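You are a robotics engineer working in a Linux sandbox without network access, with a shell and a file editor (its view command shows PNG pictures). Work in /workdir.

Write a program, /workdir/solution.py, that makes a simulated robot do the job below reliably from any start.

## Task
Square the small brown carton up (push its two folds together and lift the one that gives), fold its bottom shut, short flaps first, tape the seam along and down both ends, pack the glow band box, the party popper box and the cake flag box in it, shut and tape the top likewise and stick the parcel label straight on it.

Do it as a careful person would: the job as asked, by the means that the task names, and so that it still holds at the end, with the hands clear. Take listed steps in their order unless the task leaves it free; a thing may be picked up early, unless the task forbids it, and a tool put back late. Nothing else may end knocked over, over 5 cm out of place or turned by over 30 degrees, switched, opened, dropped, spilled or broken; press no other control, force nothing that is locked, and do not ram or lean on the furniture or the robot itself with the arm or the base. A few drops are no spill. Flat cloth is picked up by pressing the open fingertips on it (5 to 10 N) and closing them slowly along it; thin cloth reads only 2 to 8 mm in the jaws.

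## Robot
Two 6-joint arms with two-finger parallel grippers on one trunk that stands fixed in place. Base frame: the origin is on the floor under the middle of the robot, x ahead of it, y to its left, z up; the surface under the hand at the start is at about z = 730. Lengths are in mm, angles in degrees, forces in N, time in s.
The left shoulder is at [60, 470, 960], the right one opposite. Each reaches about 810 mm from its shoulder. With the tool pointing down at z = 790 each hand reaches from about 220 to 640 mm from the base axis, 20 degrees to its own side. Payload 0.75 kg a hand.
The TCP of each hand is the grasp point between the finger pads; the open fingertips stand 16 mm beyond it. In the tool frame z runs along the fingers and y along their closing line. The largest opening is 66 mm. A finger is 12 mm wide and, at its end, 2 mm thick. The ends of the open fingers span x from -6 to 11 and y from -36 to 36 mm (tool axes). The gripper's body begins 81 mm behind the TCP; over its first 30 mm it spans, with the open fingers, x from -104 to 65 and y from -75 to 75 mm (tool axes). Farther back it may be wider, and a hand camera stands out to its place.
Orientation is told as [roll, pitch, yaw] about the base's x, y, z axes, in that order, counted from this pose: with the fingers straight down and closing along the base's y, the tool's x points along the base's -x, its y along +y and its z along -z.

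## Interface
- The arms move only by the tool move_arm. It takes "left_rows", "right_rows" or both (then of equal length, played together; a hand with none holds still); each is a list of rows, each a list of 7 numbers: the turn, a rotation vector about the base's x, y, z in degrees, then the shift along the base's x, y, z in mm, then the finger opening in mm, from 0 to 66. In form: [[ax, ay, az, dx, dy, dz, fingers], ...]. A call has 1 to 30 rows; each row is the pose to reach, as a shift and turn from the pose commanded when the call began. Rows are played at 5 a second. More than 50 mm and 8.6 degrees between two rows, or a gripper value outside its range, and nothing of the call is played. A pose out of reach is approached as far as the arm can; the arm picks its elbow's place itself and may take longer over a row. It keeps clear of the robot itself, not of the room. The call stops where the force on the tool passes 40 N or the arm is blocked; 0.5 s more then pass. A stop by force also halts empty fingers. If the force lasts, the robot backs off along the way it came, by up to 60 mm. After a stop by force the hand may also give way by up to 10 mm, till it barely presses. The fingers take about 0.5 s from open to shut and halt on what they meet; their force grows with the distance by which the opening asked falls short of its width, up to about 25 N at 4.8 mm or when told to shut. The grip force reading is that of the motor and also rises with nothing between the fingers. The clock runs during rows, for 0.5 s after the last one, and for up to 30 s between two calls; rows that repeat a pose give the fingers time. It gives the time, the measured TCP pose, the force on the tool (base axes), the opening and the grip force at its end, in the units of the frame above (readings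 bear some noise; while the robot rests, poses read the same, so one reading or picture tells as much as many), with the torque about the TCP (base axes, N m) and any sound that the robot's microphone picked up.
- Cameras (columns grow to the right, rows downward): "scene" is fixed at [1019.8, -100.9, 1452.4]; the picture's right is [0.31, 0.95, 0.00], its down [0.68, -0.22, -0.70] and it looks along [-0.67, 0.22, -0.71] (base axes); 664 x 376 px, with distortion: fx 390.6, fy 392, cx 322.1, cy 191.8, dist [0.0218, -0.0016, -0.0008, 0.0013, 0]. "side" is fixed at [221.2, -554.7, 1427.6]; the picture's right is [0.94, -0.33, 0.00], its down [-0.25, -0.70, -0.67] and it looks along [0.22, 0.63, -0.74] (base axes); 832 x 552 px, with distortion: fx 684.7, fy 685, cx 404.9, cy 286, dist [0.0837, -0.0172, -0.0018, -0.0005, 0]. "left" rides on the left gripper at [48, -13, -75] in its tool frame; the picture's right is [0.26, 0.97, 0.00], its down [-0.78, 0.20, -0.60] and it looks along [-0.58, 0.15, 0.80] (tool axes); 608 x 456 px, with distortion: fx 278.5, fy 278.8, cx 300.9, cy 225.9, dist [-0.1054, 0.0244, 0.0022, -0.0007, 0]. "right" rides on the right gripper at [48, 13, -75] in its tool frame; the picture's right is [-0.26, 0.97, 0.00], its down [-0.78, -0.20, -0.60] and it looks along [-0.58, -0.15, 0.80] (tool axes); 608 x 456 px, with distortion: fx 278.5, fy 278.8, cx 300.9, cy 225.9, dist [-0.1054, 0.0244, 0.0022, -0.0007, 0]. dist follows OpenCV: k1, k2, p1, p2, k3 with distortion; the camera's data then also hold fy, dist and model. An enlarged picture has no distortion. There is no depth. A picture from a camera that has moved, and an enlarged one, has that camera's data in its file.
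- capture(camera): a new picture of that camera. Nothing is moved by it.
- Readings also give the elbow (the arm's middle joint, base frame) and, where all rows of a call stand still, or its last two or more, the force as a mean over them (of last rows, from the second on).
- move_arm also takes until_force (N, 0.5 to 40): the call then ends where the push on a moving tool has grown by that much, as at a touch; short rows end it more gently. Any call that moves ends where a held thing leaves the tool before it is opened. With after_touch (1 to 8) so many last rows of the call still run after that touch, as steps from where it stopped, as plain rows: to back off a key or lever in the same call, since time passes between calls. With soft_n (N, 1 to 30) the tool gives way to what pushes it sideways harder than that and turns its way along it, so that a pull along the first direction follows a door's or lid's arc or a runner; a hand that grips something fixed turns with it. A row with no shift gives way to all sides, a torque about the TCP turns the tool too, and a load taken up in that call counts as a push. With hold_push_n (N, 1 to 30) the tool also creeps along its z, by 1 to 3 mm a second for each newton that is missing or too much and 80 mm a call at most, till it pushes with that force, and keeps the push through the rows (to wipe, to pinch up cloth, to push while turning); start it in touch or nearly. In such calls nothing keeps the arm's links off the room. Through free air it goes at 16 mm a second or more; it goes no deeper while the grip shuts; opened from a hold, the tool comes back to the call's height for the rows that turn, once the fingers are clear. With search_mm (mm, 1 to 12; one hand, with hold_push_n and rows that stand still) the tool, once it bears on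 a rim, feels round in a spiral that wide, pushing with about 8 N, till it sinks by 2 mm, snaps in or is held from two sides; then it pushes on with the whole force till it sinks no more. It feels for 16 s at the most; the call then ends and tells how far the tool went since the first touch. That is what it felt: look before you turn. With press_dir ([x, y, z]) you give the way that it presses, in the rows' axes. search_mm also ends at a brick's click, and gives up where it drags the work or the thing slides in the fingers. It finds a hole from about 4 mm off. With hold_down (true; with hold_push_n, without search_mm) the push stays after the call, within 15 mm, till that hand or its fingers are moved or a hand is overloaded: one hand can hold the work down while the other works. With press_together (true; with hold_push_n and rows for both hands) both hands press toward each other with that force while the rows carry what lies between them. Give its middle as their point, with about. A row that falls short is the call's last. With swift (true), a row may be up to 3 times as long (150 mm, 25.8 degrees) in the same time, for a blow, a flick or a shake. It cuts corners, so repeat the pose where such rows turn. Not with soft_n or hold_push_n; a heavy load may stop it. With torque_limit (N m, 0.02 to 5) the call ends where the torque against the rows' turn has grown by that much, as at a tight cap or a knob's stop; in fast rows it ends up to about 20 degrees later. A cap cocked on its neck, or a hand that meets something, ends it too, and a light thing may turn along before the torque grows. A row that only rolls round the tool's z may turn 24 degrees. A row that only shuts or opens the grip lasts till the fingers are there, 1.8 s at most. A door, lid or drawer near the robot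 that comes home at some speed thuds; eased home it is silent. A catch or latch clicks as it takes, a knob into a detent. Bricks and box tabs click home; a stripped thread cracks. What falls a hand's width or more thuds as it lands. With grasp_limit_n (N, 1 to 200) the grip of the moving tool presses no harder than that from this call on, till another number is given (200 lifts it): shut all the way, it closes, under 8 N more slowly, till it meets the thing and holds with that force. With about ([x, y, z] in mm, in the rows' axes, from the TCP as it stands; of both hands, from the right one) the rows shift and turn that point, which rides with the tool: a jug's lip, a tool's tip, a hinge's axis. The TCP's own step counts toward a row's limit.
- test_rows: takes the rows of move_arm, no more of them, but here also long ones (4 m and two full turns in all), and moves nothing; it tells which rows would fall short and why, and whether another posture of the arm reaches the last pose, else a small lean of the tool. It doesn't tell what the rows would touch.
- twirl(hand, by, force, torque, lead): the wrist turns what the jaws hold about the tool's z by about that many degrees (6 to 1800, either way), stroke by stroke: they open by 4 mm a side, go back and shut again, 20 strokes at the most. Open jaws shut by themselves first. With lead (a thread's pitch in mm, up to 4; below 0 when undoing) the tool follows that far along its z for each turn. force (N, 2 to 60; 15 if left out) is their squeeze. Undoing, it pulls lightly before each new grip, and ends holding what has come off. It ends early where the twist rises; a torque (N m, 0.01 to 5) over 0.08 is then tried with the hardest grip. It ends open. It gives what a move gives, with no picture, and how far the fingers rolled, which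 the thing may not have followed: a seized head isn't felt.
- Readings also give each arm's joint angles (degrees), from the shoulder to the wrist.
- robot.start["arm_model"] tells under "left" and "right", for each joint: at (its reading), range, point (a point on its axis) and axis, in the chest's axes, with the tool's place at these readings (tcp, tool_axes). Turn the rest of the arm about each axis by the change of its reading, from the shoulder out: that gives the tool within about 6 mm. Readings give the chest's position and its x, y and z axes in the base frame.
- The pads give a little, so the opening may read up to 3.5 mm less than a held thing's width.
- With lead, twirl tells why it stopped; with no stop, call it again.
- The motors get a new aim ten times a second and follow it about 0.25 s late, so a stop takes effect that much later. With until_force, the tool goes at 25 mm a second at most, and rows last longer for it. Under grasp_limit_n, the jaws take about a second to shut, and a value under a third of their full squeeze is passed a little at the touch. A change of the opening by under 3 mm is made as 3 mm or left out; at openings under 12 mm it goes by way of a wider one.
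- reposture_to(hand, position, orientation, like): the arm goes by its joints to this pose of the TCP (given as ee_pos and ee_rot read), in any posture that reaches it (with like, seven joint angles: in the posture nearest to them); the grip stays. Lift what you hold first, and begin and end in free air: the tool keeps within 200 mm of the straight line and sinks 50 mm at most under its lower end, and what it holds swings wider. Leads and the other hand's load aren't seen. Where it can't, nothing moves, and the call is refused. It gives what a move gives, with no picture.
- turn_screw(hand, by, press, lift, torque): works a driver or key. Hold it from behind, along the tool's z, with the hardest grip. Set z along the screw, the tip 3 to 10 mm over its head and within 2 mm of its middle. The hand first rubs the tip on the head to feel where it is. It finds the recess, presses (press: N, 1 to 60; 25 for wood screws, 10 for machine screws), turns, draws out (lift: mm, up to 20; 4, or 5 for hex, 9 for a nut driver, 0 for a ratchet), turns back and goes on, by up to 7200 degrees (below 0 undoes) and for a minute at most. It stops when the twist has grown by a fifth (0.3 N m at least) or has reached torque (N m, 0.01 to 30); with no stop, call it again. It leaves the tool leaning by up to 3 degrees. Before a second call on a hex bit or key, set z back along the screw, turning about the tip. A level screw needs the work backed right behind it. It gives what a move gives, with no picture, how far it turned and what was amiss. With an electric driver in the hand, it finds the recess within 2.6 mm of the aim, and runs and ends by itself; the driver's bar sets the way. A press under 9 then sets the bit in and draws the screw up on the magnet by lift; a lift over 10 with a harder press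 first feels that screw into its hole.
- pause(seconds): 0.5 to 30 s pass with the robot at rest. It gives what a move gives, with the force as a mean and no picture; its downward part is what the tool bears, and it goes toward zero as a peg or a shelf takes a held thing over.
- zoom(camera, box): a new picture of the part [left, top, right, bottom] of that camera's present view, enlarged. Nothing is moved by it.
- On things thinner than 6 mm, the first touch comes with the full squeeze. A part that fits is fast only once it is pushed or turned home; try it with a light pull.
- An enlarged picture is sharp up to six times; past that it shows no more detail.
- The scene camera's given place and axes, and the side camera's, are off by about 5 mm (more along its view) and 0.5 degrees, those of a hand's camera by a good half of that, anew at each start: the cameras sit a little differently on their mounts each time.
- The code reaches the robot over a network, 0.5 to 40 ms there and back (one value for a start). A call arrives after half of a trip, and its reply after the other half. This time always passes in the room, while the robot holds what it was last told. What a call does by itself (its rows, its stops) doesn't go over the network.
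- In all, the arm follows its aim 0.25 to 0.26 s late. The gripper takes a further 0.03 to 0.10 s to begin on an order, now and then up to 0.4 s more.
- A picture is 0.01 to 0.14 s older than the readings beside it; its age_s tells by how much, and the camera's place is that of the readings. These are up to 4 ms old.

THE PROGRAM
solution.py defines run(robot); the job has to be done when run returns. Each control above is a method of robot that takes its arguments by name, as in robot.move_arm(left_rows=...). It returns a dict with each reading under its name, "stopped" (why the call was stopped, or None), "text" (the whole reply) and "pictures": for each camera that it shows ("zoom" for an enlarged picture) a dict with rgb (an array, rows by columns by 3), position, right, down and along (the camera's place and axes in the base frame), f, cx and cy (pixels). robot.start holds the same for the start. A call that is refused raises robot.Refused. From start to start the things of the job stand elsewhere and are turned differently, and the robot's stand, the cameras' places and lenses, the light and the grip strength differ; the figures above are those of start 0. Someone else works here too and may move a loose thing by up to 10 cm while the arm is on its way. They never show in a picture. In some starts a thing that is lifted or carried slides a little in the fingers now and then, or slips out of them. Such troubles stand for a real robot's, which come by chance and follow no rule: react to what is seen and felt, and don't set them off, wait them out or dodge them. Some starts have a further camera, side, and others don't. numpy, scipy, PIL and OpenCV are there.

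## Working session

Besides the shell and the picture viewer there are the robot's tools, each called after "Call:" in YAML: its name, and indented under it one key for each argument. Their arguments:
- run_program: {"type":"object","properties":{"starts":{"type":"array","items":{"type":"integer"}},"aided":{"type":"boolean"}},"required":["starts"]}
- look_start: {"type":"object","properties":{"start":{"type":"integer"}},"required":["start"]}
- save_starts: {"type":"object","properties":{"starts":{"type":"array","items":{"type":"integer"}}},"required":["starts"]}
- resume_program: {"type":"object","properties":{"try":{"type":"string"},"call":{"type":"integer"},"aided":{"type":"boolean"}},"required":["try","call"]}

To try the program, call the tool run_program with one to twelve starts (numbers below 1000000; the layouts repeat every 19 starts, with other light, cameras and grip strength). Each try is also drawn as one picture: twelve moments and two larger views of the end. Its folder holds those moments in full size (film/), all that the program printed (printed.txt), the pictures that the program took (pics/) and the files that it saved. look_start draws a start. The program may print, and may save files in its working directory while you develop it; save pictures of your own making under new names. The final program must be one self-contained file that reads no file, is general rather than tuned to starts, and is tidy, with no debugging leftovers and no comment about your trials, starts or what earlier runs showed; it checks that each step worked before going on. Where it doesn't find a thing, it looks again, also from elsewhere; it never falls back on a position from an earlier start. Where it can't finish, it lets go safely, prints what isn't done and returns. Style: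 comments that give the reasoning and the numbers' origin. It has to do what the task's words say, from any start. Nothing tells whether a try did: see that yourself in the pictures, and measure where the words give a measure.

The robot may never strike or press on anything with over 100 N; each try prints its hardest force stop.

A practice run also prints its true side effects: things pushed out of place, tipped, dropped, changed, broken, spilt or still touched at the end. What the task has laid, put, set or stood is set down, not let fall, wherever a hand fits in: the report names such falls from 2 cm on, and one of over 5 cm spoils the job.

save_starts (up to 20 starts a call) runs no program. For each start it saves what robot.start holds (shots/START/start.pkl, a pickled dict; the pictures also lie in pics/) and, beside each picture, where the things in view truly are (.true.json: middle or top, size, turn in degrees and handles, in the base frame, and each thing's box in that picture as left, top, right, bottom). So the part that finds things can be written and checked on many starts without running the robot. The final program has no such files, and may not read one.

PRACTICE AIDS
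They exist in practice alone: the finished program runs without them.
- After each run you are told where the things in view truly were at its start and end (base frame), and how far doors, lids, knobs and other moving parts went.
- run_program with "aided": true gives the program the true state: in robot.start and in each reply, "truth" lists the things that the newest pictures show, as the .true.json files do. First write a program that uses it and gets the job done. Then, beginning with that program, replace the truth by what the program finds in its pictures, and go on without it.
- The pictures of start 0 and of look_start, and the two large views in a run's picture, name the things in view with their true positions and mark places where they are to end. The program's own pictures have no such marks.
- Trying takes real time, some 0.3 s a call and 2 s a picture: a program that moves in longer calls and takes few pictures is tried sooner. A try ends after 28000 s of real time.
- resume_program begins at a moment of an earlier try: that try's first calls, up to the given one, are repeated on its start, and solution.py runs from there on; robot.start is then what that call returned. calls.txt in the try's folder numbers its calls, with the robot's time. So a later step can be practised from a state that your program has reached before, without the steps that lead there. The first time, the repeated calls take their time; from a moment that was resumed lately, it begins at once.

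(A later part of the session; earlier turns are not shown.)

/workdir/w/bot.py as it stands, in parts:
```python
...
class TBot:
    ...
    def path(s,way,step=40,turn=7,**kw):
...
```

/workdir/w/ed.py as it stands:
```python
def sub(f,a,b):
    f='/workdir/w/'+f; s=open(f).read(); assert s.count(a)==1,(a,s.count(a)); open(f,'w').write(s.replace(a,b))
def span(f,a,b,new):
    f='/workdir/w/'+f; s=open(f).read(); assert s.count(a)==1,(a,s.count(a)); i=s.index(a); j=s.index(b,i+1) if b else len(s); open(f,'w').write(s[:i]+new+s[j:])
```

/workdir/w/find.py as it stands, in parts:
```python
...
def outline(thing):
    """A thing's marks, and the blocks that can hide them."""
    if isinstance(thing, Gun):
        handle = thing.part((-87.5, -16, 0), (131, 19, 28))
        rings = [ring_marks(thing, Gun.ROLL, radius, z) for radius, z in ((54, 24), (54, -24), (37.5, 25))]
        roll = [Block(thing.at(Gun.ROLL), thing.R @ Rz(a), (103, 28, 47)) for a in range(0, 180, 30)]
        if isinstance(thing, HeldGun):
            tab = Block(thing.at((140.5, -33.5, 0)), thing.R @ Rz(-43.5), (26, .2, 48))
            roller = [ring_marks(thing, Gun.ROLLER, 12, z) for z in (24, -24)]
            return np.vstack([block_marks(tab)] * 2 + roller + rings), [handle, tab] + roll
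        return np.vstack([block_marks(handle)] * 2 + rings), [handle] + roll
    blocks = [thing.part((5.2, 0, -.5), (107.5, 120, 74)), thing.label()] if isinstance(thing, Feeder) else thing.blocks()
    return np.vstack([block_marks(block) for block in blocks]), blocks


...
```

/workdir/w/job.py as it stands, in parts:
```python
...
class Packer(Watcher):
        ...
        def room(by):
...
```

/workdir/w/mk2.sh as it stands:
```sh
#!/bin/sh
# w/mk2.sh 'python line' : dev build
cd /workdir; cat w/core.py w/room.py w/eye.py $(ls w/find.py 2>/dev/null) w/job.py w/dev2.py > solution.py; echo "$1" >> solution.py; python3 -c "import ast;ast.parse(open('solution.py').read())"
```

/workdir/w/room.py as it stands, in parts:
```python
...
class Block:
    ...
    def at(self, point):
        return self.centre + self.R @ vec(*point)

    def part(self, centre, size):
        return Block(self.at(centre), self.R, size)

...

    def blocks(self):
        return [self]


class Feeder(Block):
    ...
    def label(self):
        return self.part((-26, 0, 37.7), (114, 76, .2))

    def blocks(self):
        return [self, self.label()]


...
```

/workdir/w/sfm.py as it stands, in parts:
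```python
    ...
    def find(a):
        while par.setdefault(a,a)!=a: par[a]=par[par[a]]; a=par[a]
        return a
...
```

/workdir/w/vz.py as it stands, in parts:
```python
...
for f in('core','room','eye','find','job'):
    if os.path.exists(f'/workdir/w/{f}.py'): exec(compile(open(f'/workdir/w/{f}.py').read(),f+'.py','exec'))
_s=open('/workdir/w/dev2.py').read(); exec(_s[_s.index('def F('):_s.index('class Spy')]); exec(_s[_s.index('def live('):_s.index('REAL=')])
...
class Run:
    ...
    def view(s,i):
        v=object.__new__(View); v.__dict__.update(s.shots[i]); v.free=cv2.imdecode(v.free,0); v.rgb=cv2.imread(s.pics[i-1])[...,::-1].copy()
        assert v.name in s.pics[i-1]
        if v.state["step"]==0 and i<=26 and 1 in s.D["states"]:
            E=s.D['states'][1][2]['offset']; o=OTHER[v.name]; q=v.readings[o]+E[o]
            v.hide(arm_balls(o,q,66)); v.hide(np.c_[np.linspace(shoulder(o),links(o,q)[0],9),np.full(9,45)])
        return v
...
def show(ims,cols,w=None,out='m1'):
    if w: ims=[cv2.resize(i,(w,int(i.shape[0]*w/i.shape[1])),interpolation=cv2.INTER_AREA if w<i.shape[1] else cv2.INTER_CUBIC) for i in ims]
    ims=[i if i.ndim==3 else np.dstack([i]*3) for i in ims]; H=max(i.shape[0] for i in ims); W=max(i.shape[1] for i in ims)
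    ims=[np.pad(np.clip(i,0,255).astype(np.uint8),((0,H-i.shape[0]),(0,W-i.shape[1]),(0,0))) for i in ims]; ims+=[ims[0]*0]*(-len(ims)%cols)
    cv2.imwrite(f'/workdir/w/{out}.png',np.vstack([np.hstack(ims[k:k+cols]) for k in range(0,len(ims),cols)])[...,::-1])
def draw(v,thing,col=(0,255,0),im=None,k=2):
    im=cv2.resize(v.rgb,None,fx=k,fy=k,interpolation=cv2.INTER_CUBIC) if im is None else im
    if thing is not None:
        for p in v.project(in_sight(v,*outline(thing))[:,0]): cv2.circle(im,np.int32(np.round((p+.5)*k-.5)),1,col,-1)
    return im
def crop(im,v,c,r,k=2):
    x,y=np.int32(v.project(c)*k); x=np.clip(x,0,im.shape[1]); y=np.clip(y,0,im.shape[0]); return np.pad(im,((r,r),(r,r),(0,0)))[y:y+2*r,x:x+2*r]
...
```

```bash
cd /workdir; python3 - <<'EOF'
import sys; sys.path.insert(0,'/workdir/w')
from ed import sub
sub('room.py',"""    def blocks(self):
        return [self, self.label()]""","""    def blocks(self):
        \"\"\"Its body, the label, and the plate over whose edge the label stands out.\"\"\"
        return [self.part((5.2, 0, -.5), (107.5, 120, 74)), self.label(), self.part((-54, 0, 33), (10, 120, 9))]""")
sub('find.py',"blocks = [thing.part((5.2, 0, -.5), (107.5, 120, 74)), thing.label()] if isinstance(thing, Feeder) else thing.blocks()","blocks = thing.blocks()[:2] if isinstance(thing, Feeder) else thing.blocks()")
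EOF
python3 w/t41.py; cat > w/t42.py <<'EOF'
exec(open('w/vz.py').read())
r=Run('097_start36'); v=r.view(103); f=[x for x in r.fits if x['kind']=='find_things'][0]['true']['label feeder']
im=draw(v,None,k=3); v2=r.view(101)
show([crop(im,v,f.at((-60,0,20)),260,3)],1)
EOF
python3 w/t42.py; w/mk2.sh "UNTIL=12; RESUME=['097_start36']"
```

```text
0 party [-1,-30,0] gap 4 [('draw', '[0,24,0]', 20, -5), ('grasp', 13)]
3 party [4,50,0] gap 16 [('draw', '[40,-36,0]', 35, -7), ('grasp', 11)]
3 party [7,49,0] gap 17 [('draw', '[40,-36,0]', 50, -7), ('grasp', 14)]
4 party [1,-30,0] gap 4 [('draw', '[-0,24,0]', 20, -4), ('grasp', 13)]
4 party [16,58,0] gap 9 [('draw', '[40,-36,0]', 35, -3), ('grasp', 11)]
5 party [-14,48,0] gap 19 [('draw', '[-40,-24,0]', 20, -5), ('grasp', 8)]
6 party [-2,-30,0] gap 4 [('draw', '[-0,24,0]', 20, -4), ('grasp', 13)]
7 party [33,50,0] gap 17 [('draw', '[20,-24,0]', 20, -6), ('grasp', 7)]
8 party [35,49,0] gap 17 [('draw', '[20,-24,0]', 20, -7), ('grasp', 8)]
10 party [24,44,0] gap 22 [('draw', '[20,-24,0]', 35, -7), ('grasp', 9)]
10 cake  [-25,-17,0] gap 11 [('grasp', -4)]
10 cake  [31,-25,0] gap 7 [('grasp', -8)]
11 party [23,19,0] gap 46 [('draw', '[20,-0,0]', 35, -2), ('grasp', 8)]
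11 party [23,19,0] gap 46 [('draw', '[20,-0,0]', 35, -2), ('grasp', 9)]
11 party [32,24,0] gap 43 [('grasp', -2)]
12 party [2,60,0] gap 7 [('draw', '[40,-36,0]', 35, -10), ('grasp', 7)]
12 party [10,59,0] gap 7 [('draw', '[40,-36,0]', 35, -7), ('grasp', 8)]
13 party [-1,-30,0] gap 5 [('draw', '[0,24,0]', 20, -6), ('grasp', 12)]
15 glow  [24,-18,0] gap 21 [('draw', '[-0,12,0]', 20, -2), ('grasp', 7)]
15 party [0,40,0] gap 26 [('draw', '[0,-48,0]', 35, -6), ('grasp', 13)]
16 party [-0,60,0] gap 6 [('draw', '[-20,-60,0]', 50, -9), ('grasp', 7)]
16 party [-28,53,0] gap 13 [('draw', '[-20,-36,0]', 50, -10), ('grasp', 13)]
18 party [-5,60,0] gap 7 [('draw', '[-0,-60,0]', 35, -10), ('grasp', 7)]
[(('cake ', 'home', True), 19), (('cake ', 'plain', False), 2), (('cake ', 'plain', True), 189), (('cake ', 'push', True), 1), (('glow ', 'home', True), 19), (('glow ', 'plain', False), 1), (('glow ', 'plain', True), 128), (('glow ', 'push', False), 2), (('glow ', 'push', True), 5), (('party', 'home', True), 19), (('party', 'plain', False), 1), (('party', 'plain', True), 61), (('party', 'push', False), 20), (('party', 'push', True), 103)]
```

View /workdir/w/m1.png

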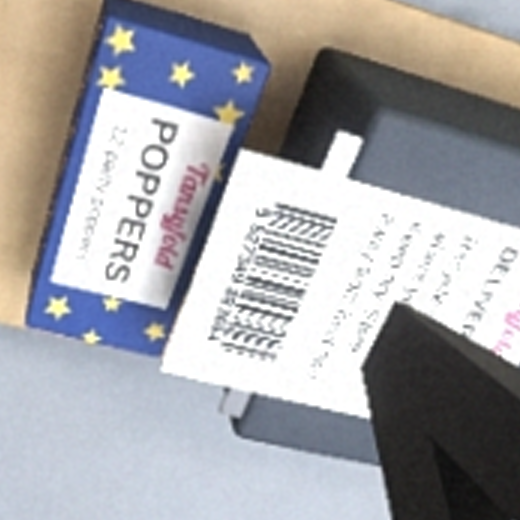

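Call:
resume_program:
  try: "097_start36"
  call: 368
  aided: true

```text
start 36: the program ran to its end; ended at 781 s after 47 calls; force stops 0; side effects: none; picture: runs/098_start36/film.png
truly, at the start (base frame, mm): small brown carton middle [315.0, 88.0, 732.0], turned -94.0 degrees; glow band box middle [354.0, -222.0, 757.0], turned -3.0 degrees; small brown carton inside top [271.0, 92.0, 808.0], turned -94.0 degrees; party popper box middle [369.0, 359.0, 760.0], turned -84.0 degrees; cake flag box middle [284.0, 349.0, 755.0], turned -84.0 degrees; parcel label middle [483.0, 371.0, 814.0], turned -84.0 degrees; small brown carton back wall middle [304.0, -61.0, 741.0], turned to 178.0 degrees (shut 90.0, open 0.0); small brown carton back bottom flap middle [215.0, -55.0, 741.0], turned to 0.0 degrees (shut 90.0, open 0.0); small brown carton right wall middle [301.0, -97.0, 734.0], turned to 2.0 degrees (shut 90.0, open 0.0); small brown carton back top flap middle [392.0, -68.0, 741.0], turned to 0.0 degrees (shut 90.0, open 0.0); small brown carton front bottom flap middle [227.0, 95.0, 732.0], turned to 0.0 degrees (shut 90.0, open 0.0); small brown carton left wall middle [318.0, 123.0, 738.0], turned to 2.0 degrees (shut 90.0, open 0.0); small brown carton left bottom flap middle [233.0, 130.0, 738.0], turned to 0.0 degrees (shut 90.0, open 0.0); small brown carton front top flap middle [404.0, 81.0, 732.0], turned to 0.0 degrees (shut 90.0, open 0.0); small brown carton left top flap middle [403.0, 117.0, 738.0], turned to 0.0 degrees (shut 90.0, open 0.0); label feeder middle [509.0, 374.0, 776.0], turned -84.0 degrees
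truly, at the end (base frame, mm): small brown carton middle [282.0, 5.0, 782.0], turned 80.0 degrees; glow band box middle [399.0, -12.0, 755.0], turned 77.0 degrees; small brown carton inside top [358.0, -8.0, 738.0], turned 80.0 degrees; party popper box middle [343.0, 52.0, 758.0], turned -97.0 degrees; cake flag box middle [284.0, 349.0, 755.0], turned -84.0 degrees; parcel label middle [483.0, 371.0, 814.0], turned -84.0 degrees; small brown carton left top flap middle [339.0, -116.0, 867.0], turned to -0.3 degrees (shut 90.0, open 0.0); small brown carton right top flap middle [378.0, 104.0, 867.0], turned to 1.4 degrees (shut 90.0, open 0.0); small brown carton front top flap middle [277.0, 6.0, 871.0], turned to -7.9 degrees (shut 90.0, open 0.0); small brown carton back top flap middle [440.0, -17.0, 871.0], turned to -7.6 degrees (shut 90.0, open 0.0); small brown carton left wall middle [339.0, -116.0, 782.0], turned to 87.8 degrees (shut 90.0, open 0.0); small brown carton right wall middle [378.0, 105.0, 782.0], turned to 87.8 degrees (shut 90.0, open 0.0); small brown carton back wall middle [435.0, -16.0, 782.0], turned to 92.2 degrees (shut 90.0, open 0.0); small brown carton left bottom flap middle [344.0, -78.0, 736.0], turned to 89.9 degrees (shut 90.0, open 0.0); small brown carton right bottom flap middle [373.0, 67.0, 736.0], turned to 89.9 degrees (shut 90.0, open 0.0); red tape gun middle [408.0, -346.0, 768.0], turned -2.0 degrees
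truly, parts that move: small brown carton back wall turns from 90 (shut) to 0 (open) degrees: 178 at the start, 45.2 to 178 on the way, 92.2 at the end; small brown carton back bottom flap turns from 90 (shut) to 0 (open) degrees: 0 at the start, 0 to 90.3 on the way, 90.2 at the end; small brown carton right wall turns from 90 (shut) to 0 (open) degrees: 2 at the start, 2 to 134.8 on the way, 87.8 at the end; small brown carton back top flap turns from 90 (shut) to 0 (open) degrees: 0 at the start, -22.1 to 13.5 on the way, -7.6 at the end; small brown carton front bottom flap turns from 90 (shut) to 0 (open) degrees: 0 at the start, -0.2 to 90.3 on the way, 90.2 at the end; small brown carton left wall turns from 90 (shut) to 0 (open) degrees: 2 at the start, 2 to 134.8 on the way, 87.8 at the end; small brown carton left bottom flap turns from 90 (shut) to 0 (open) degrees: 0 at the start, 0 to 127.6 on the way, 89.9 at the end; small brown carton front top flap turns from 90 (shut) to 0 (open) degrees: 0 at the start, -22.8 to 1.7 on the way, -7.9 at the end
```

```bash
cd /workdir; cut -c1-200 runs/098_start36/log.txt; cut -c1-150 runs/098_start36/trace.txt | sed -n 1,30p
```

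```text
resumed /workdir/runs/097_start36/keys.pkl 11 0.0
== 11 packing the party popper box at call 368, 0s 106 MB
#371 party popper box v1 [368.8,358.3,760] yaw 96.6 r0.79 | true [369,359,760] yaw -84.0 
#373   moved party popper box [369.0, 359.0, 760.0] [409.0, 364.0, 760.0] -84.0
#376 stays party popper box False true off 41 r0.32
#380 party popper box v3 [408.2,364.1,760] yaw 95.9 r0.74 | true [409,364,760] yaw -84.0 
#388   moved party popper box [408.0, 364.0, 760.0] [363.0, 360.0, 760.0] -85.0
#393 party popper box v4 [363,359.5,760] yaw 95.5 r0.79 | true [363,360,760] yaw -85.0 
#415 carton v9 [358.3,-4.2] az 80.3 sh 90 [2,-8,0,-8] r0.42 | true [358,-5.5] az 80.0 sh 92 [1,-8,-0,-8] 3s
   inside True
== done at call 415, 77s
#369 travel:567 l p=[373,417,967] e=[-1.7,-1.6,2.1] F=[10,-2,1] w=65.6 
#370 watch:1278 l p=[372,417,967] e=[-1.8,-1.5,2] F=[9,-3,0] w=65.6 
#372 travel:567 l p=[373,331,830] e=[1,0.8,-0.5] F=[2,0,5] w=65.6 
#373 pick_box:2009 l p=[373,330,810] e=[1.2,-0.8,-0.1] F=[2,-0,4] w=65.6 
#374 settle:335 l p=[372,331,810] e=[-0,0.7,-0.2] F=[1,1,4] w=65.6 
#375 settle:335 l p=[372,329,810] e=[0.1,-1.3,-0.3] F=[2,-0,4] w=65.6 
#377 pick_box:2012 l p=[373,329,850] e=[0.6,-1.6,0.3] F=[-1,0,-6] w=65.6 
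#378 travel:567 l p=[374,417,968] e=[-0.3,-1.5,3.1] F=[1,-1,-6] w=65.6 
#379 watch:1278 l p=[375,417,969] e=[0.2,-1.4,4.1] F=[-0,0,-6] w=65.6 
#382 travel:567 l p=[420,258,816] e=[1.4,-2.7,0.9] F=[-9,10,3] w=61.6 
#383 draw_out:1960 l p=[415,292,785] e=[-0.4,-3,-1] F=[10,-9,-6] w=61.6 
#384 settle:335 l p=[415,296,786] e=[0.2,0.5,-0.5] F=[10,-9,-6] w=61.6 
#385 settle:335 l p=[415,294,788] e=[-0.5,-0.9,1.8] F=[9,-9,-5] w=61.6 
#386 draw_out:1962 l p=[413,313,772] e=[-0.1,-1.2,2] F=[2,-6,4] w=61.6 
#387 draw_out:1963 l p=[413,315,770] e=[-0.5,0.8,0.1] F=[-1,-1,5] w=51.0 
#388 draw_out:1964 l p=[368,310,770] e=[2.2,1,-0] F=[1,1,6] w=51.0 
#389 draw_out:1965 l p=[372,257,816] e=[1.3,1.1,1.4] F=[-7,8,3] w=62.0 
#391 travel:567 l p=[366,418,966] e=[-0.9,-1.6,1.2] F=[9,-2,1] w=66.0 
#392 watch:1278 l p=[366,418,966] e=[-1,-1.5,1.2] F=[10,-2,1] w=66.0 
#394 travel:567 l p=[366,331,831] e=[0.5,-0.1,1.1] F=[3,-0,5] w=66.0 
#395 pick_box:2009 l p=[366,331,811] e=[0.7,-0.3,1] F=[2,-1,5] w=66.0 
#396 settle:335 l p=[364,332,809] e=[-1.5,0.4,-1.5] F=[-1,1,3] w=66.0 
#397 settle:335 l p=[367,330,811] e=[0.9,-1.2,0.5] F=[2,0,4] w=66.0 
#399 sink:1941 l p=[366,330,793] e=[0.6,-1.8,1.1] F=[2,-0,4] w=66.0 
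#400 sink:1941 l p=[366,330,786] e=[0.4,-1.8,0.2] F=[2,-2,5] w=66.0 
#401 sink:1941 l p=[366,330,781] e=[0.6,-2.1,0.9] F=[2,-2,4] w=66.0 
#402 pick_box:2014 l p=[366,330,780] e=[0.1,-1.6,-0.3] F=[-0,0,6] w=51.0 
#403 pick_box:2015 l p=[366,330,780] e=[0.1,-1.6,-0.3] F=[0,-0,7] w=51.0 
#404 pick_box:2022 l p=[366,329,951] e=[0.6,-2.6,1.4] F=[0,-1,-7] w=51.0 
#405 travel:567 l p=[341,10,968] e=[-0.9,0.2,-1] F=[-13,17,-6] w=51.0 
```

```bash
cd /workdir; cp w/job.py w/bak/job_098.py; cat > w/mk3.sh <<'EOF'
#!/bin/sh
# plain single file
cd /workdir; cat w/core.py w/room.py w/eye.py w/find.py w/job.py > solution.py; python3 -c "import solution"
EOF
chmod +x w/mk3.sh; w/mk3.sh; wc solution.py; ls runs | tail -50 | tr '\n' ' '
```

```text
  2179  13903 107208 solution.py
081_start26 082_start19 083_start19 084_start19 085_start19 085_start20 085_start21 085_start22 085_start23 085_start24 085_start25 085_start27 085_start28 085_start29 085_start32 085_start35 086_start24 087_start24 088_start25 089_start22 089_start23 089_start24 089_start26 089_start27 089_start28 089_start30 089_start31 089_start32 089_start33 090_start23 091_start20 091_start25 091_start26 091_start27 091_start28 091_start29 092_start28 093_start28 094_start23 095_start23 096_start28 097_start34 097_start36 097_start37 097_start38 097_start39 097_start40 097_start41 097_start47 098_start36 
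```

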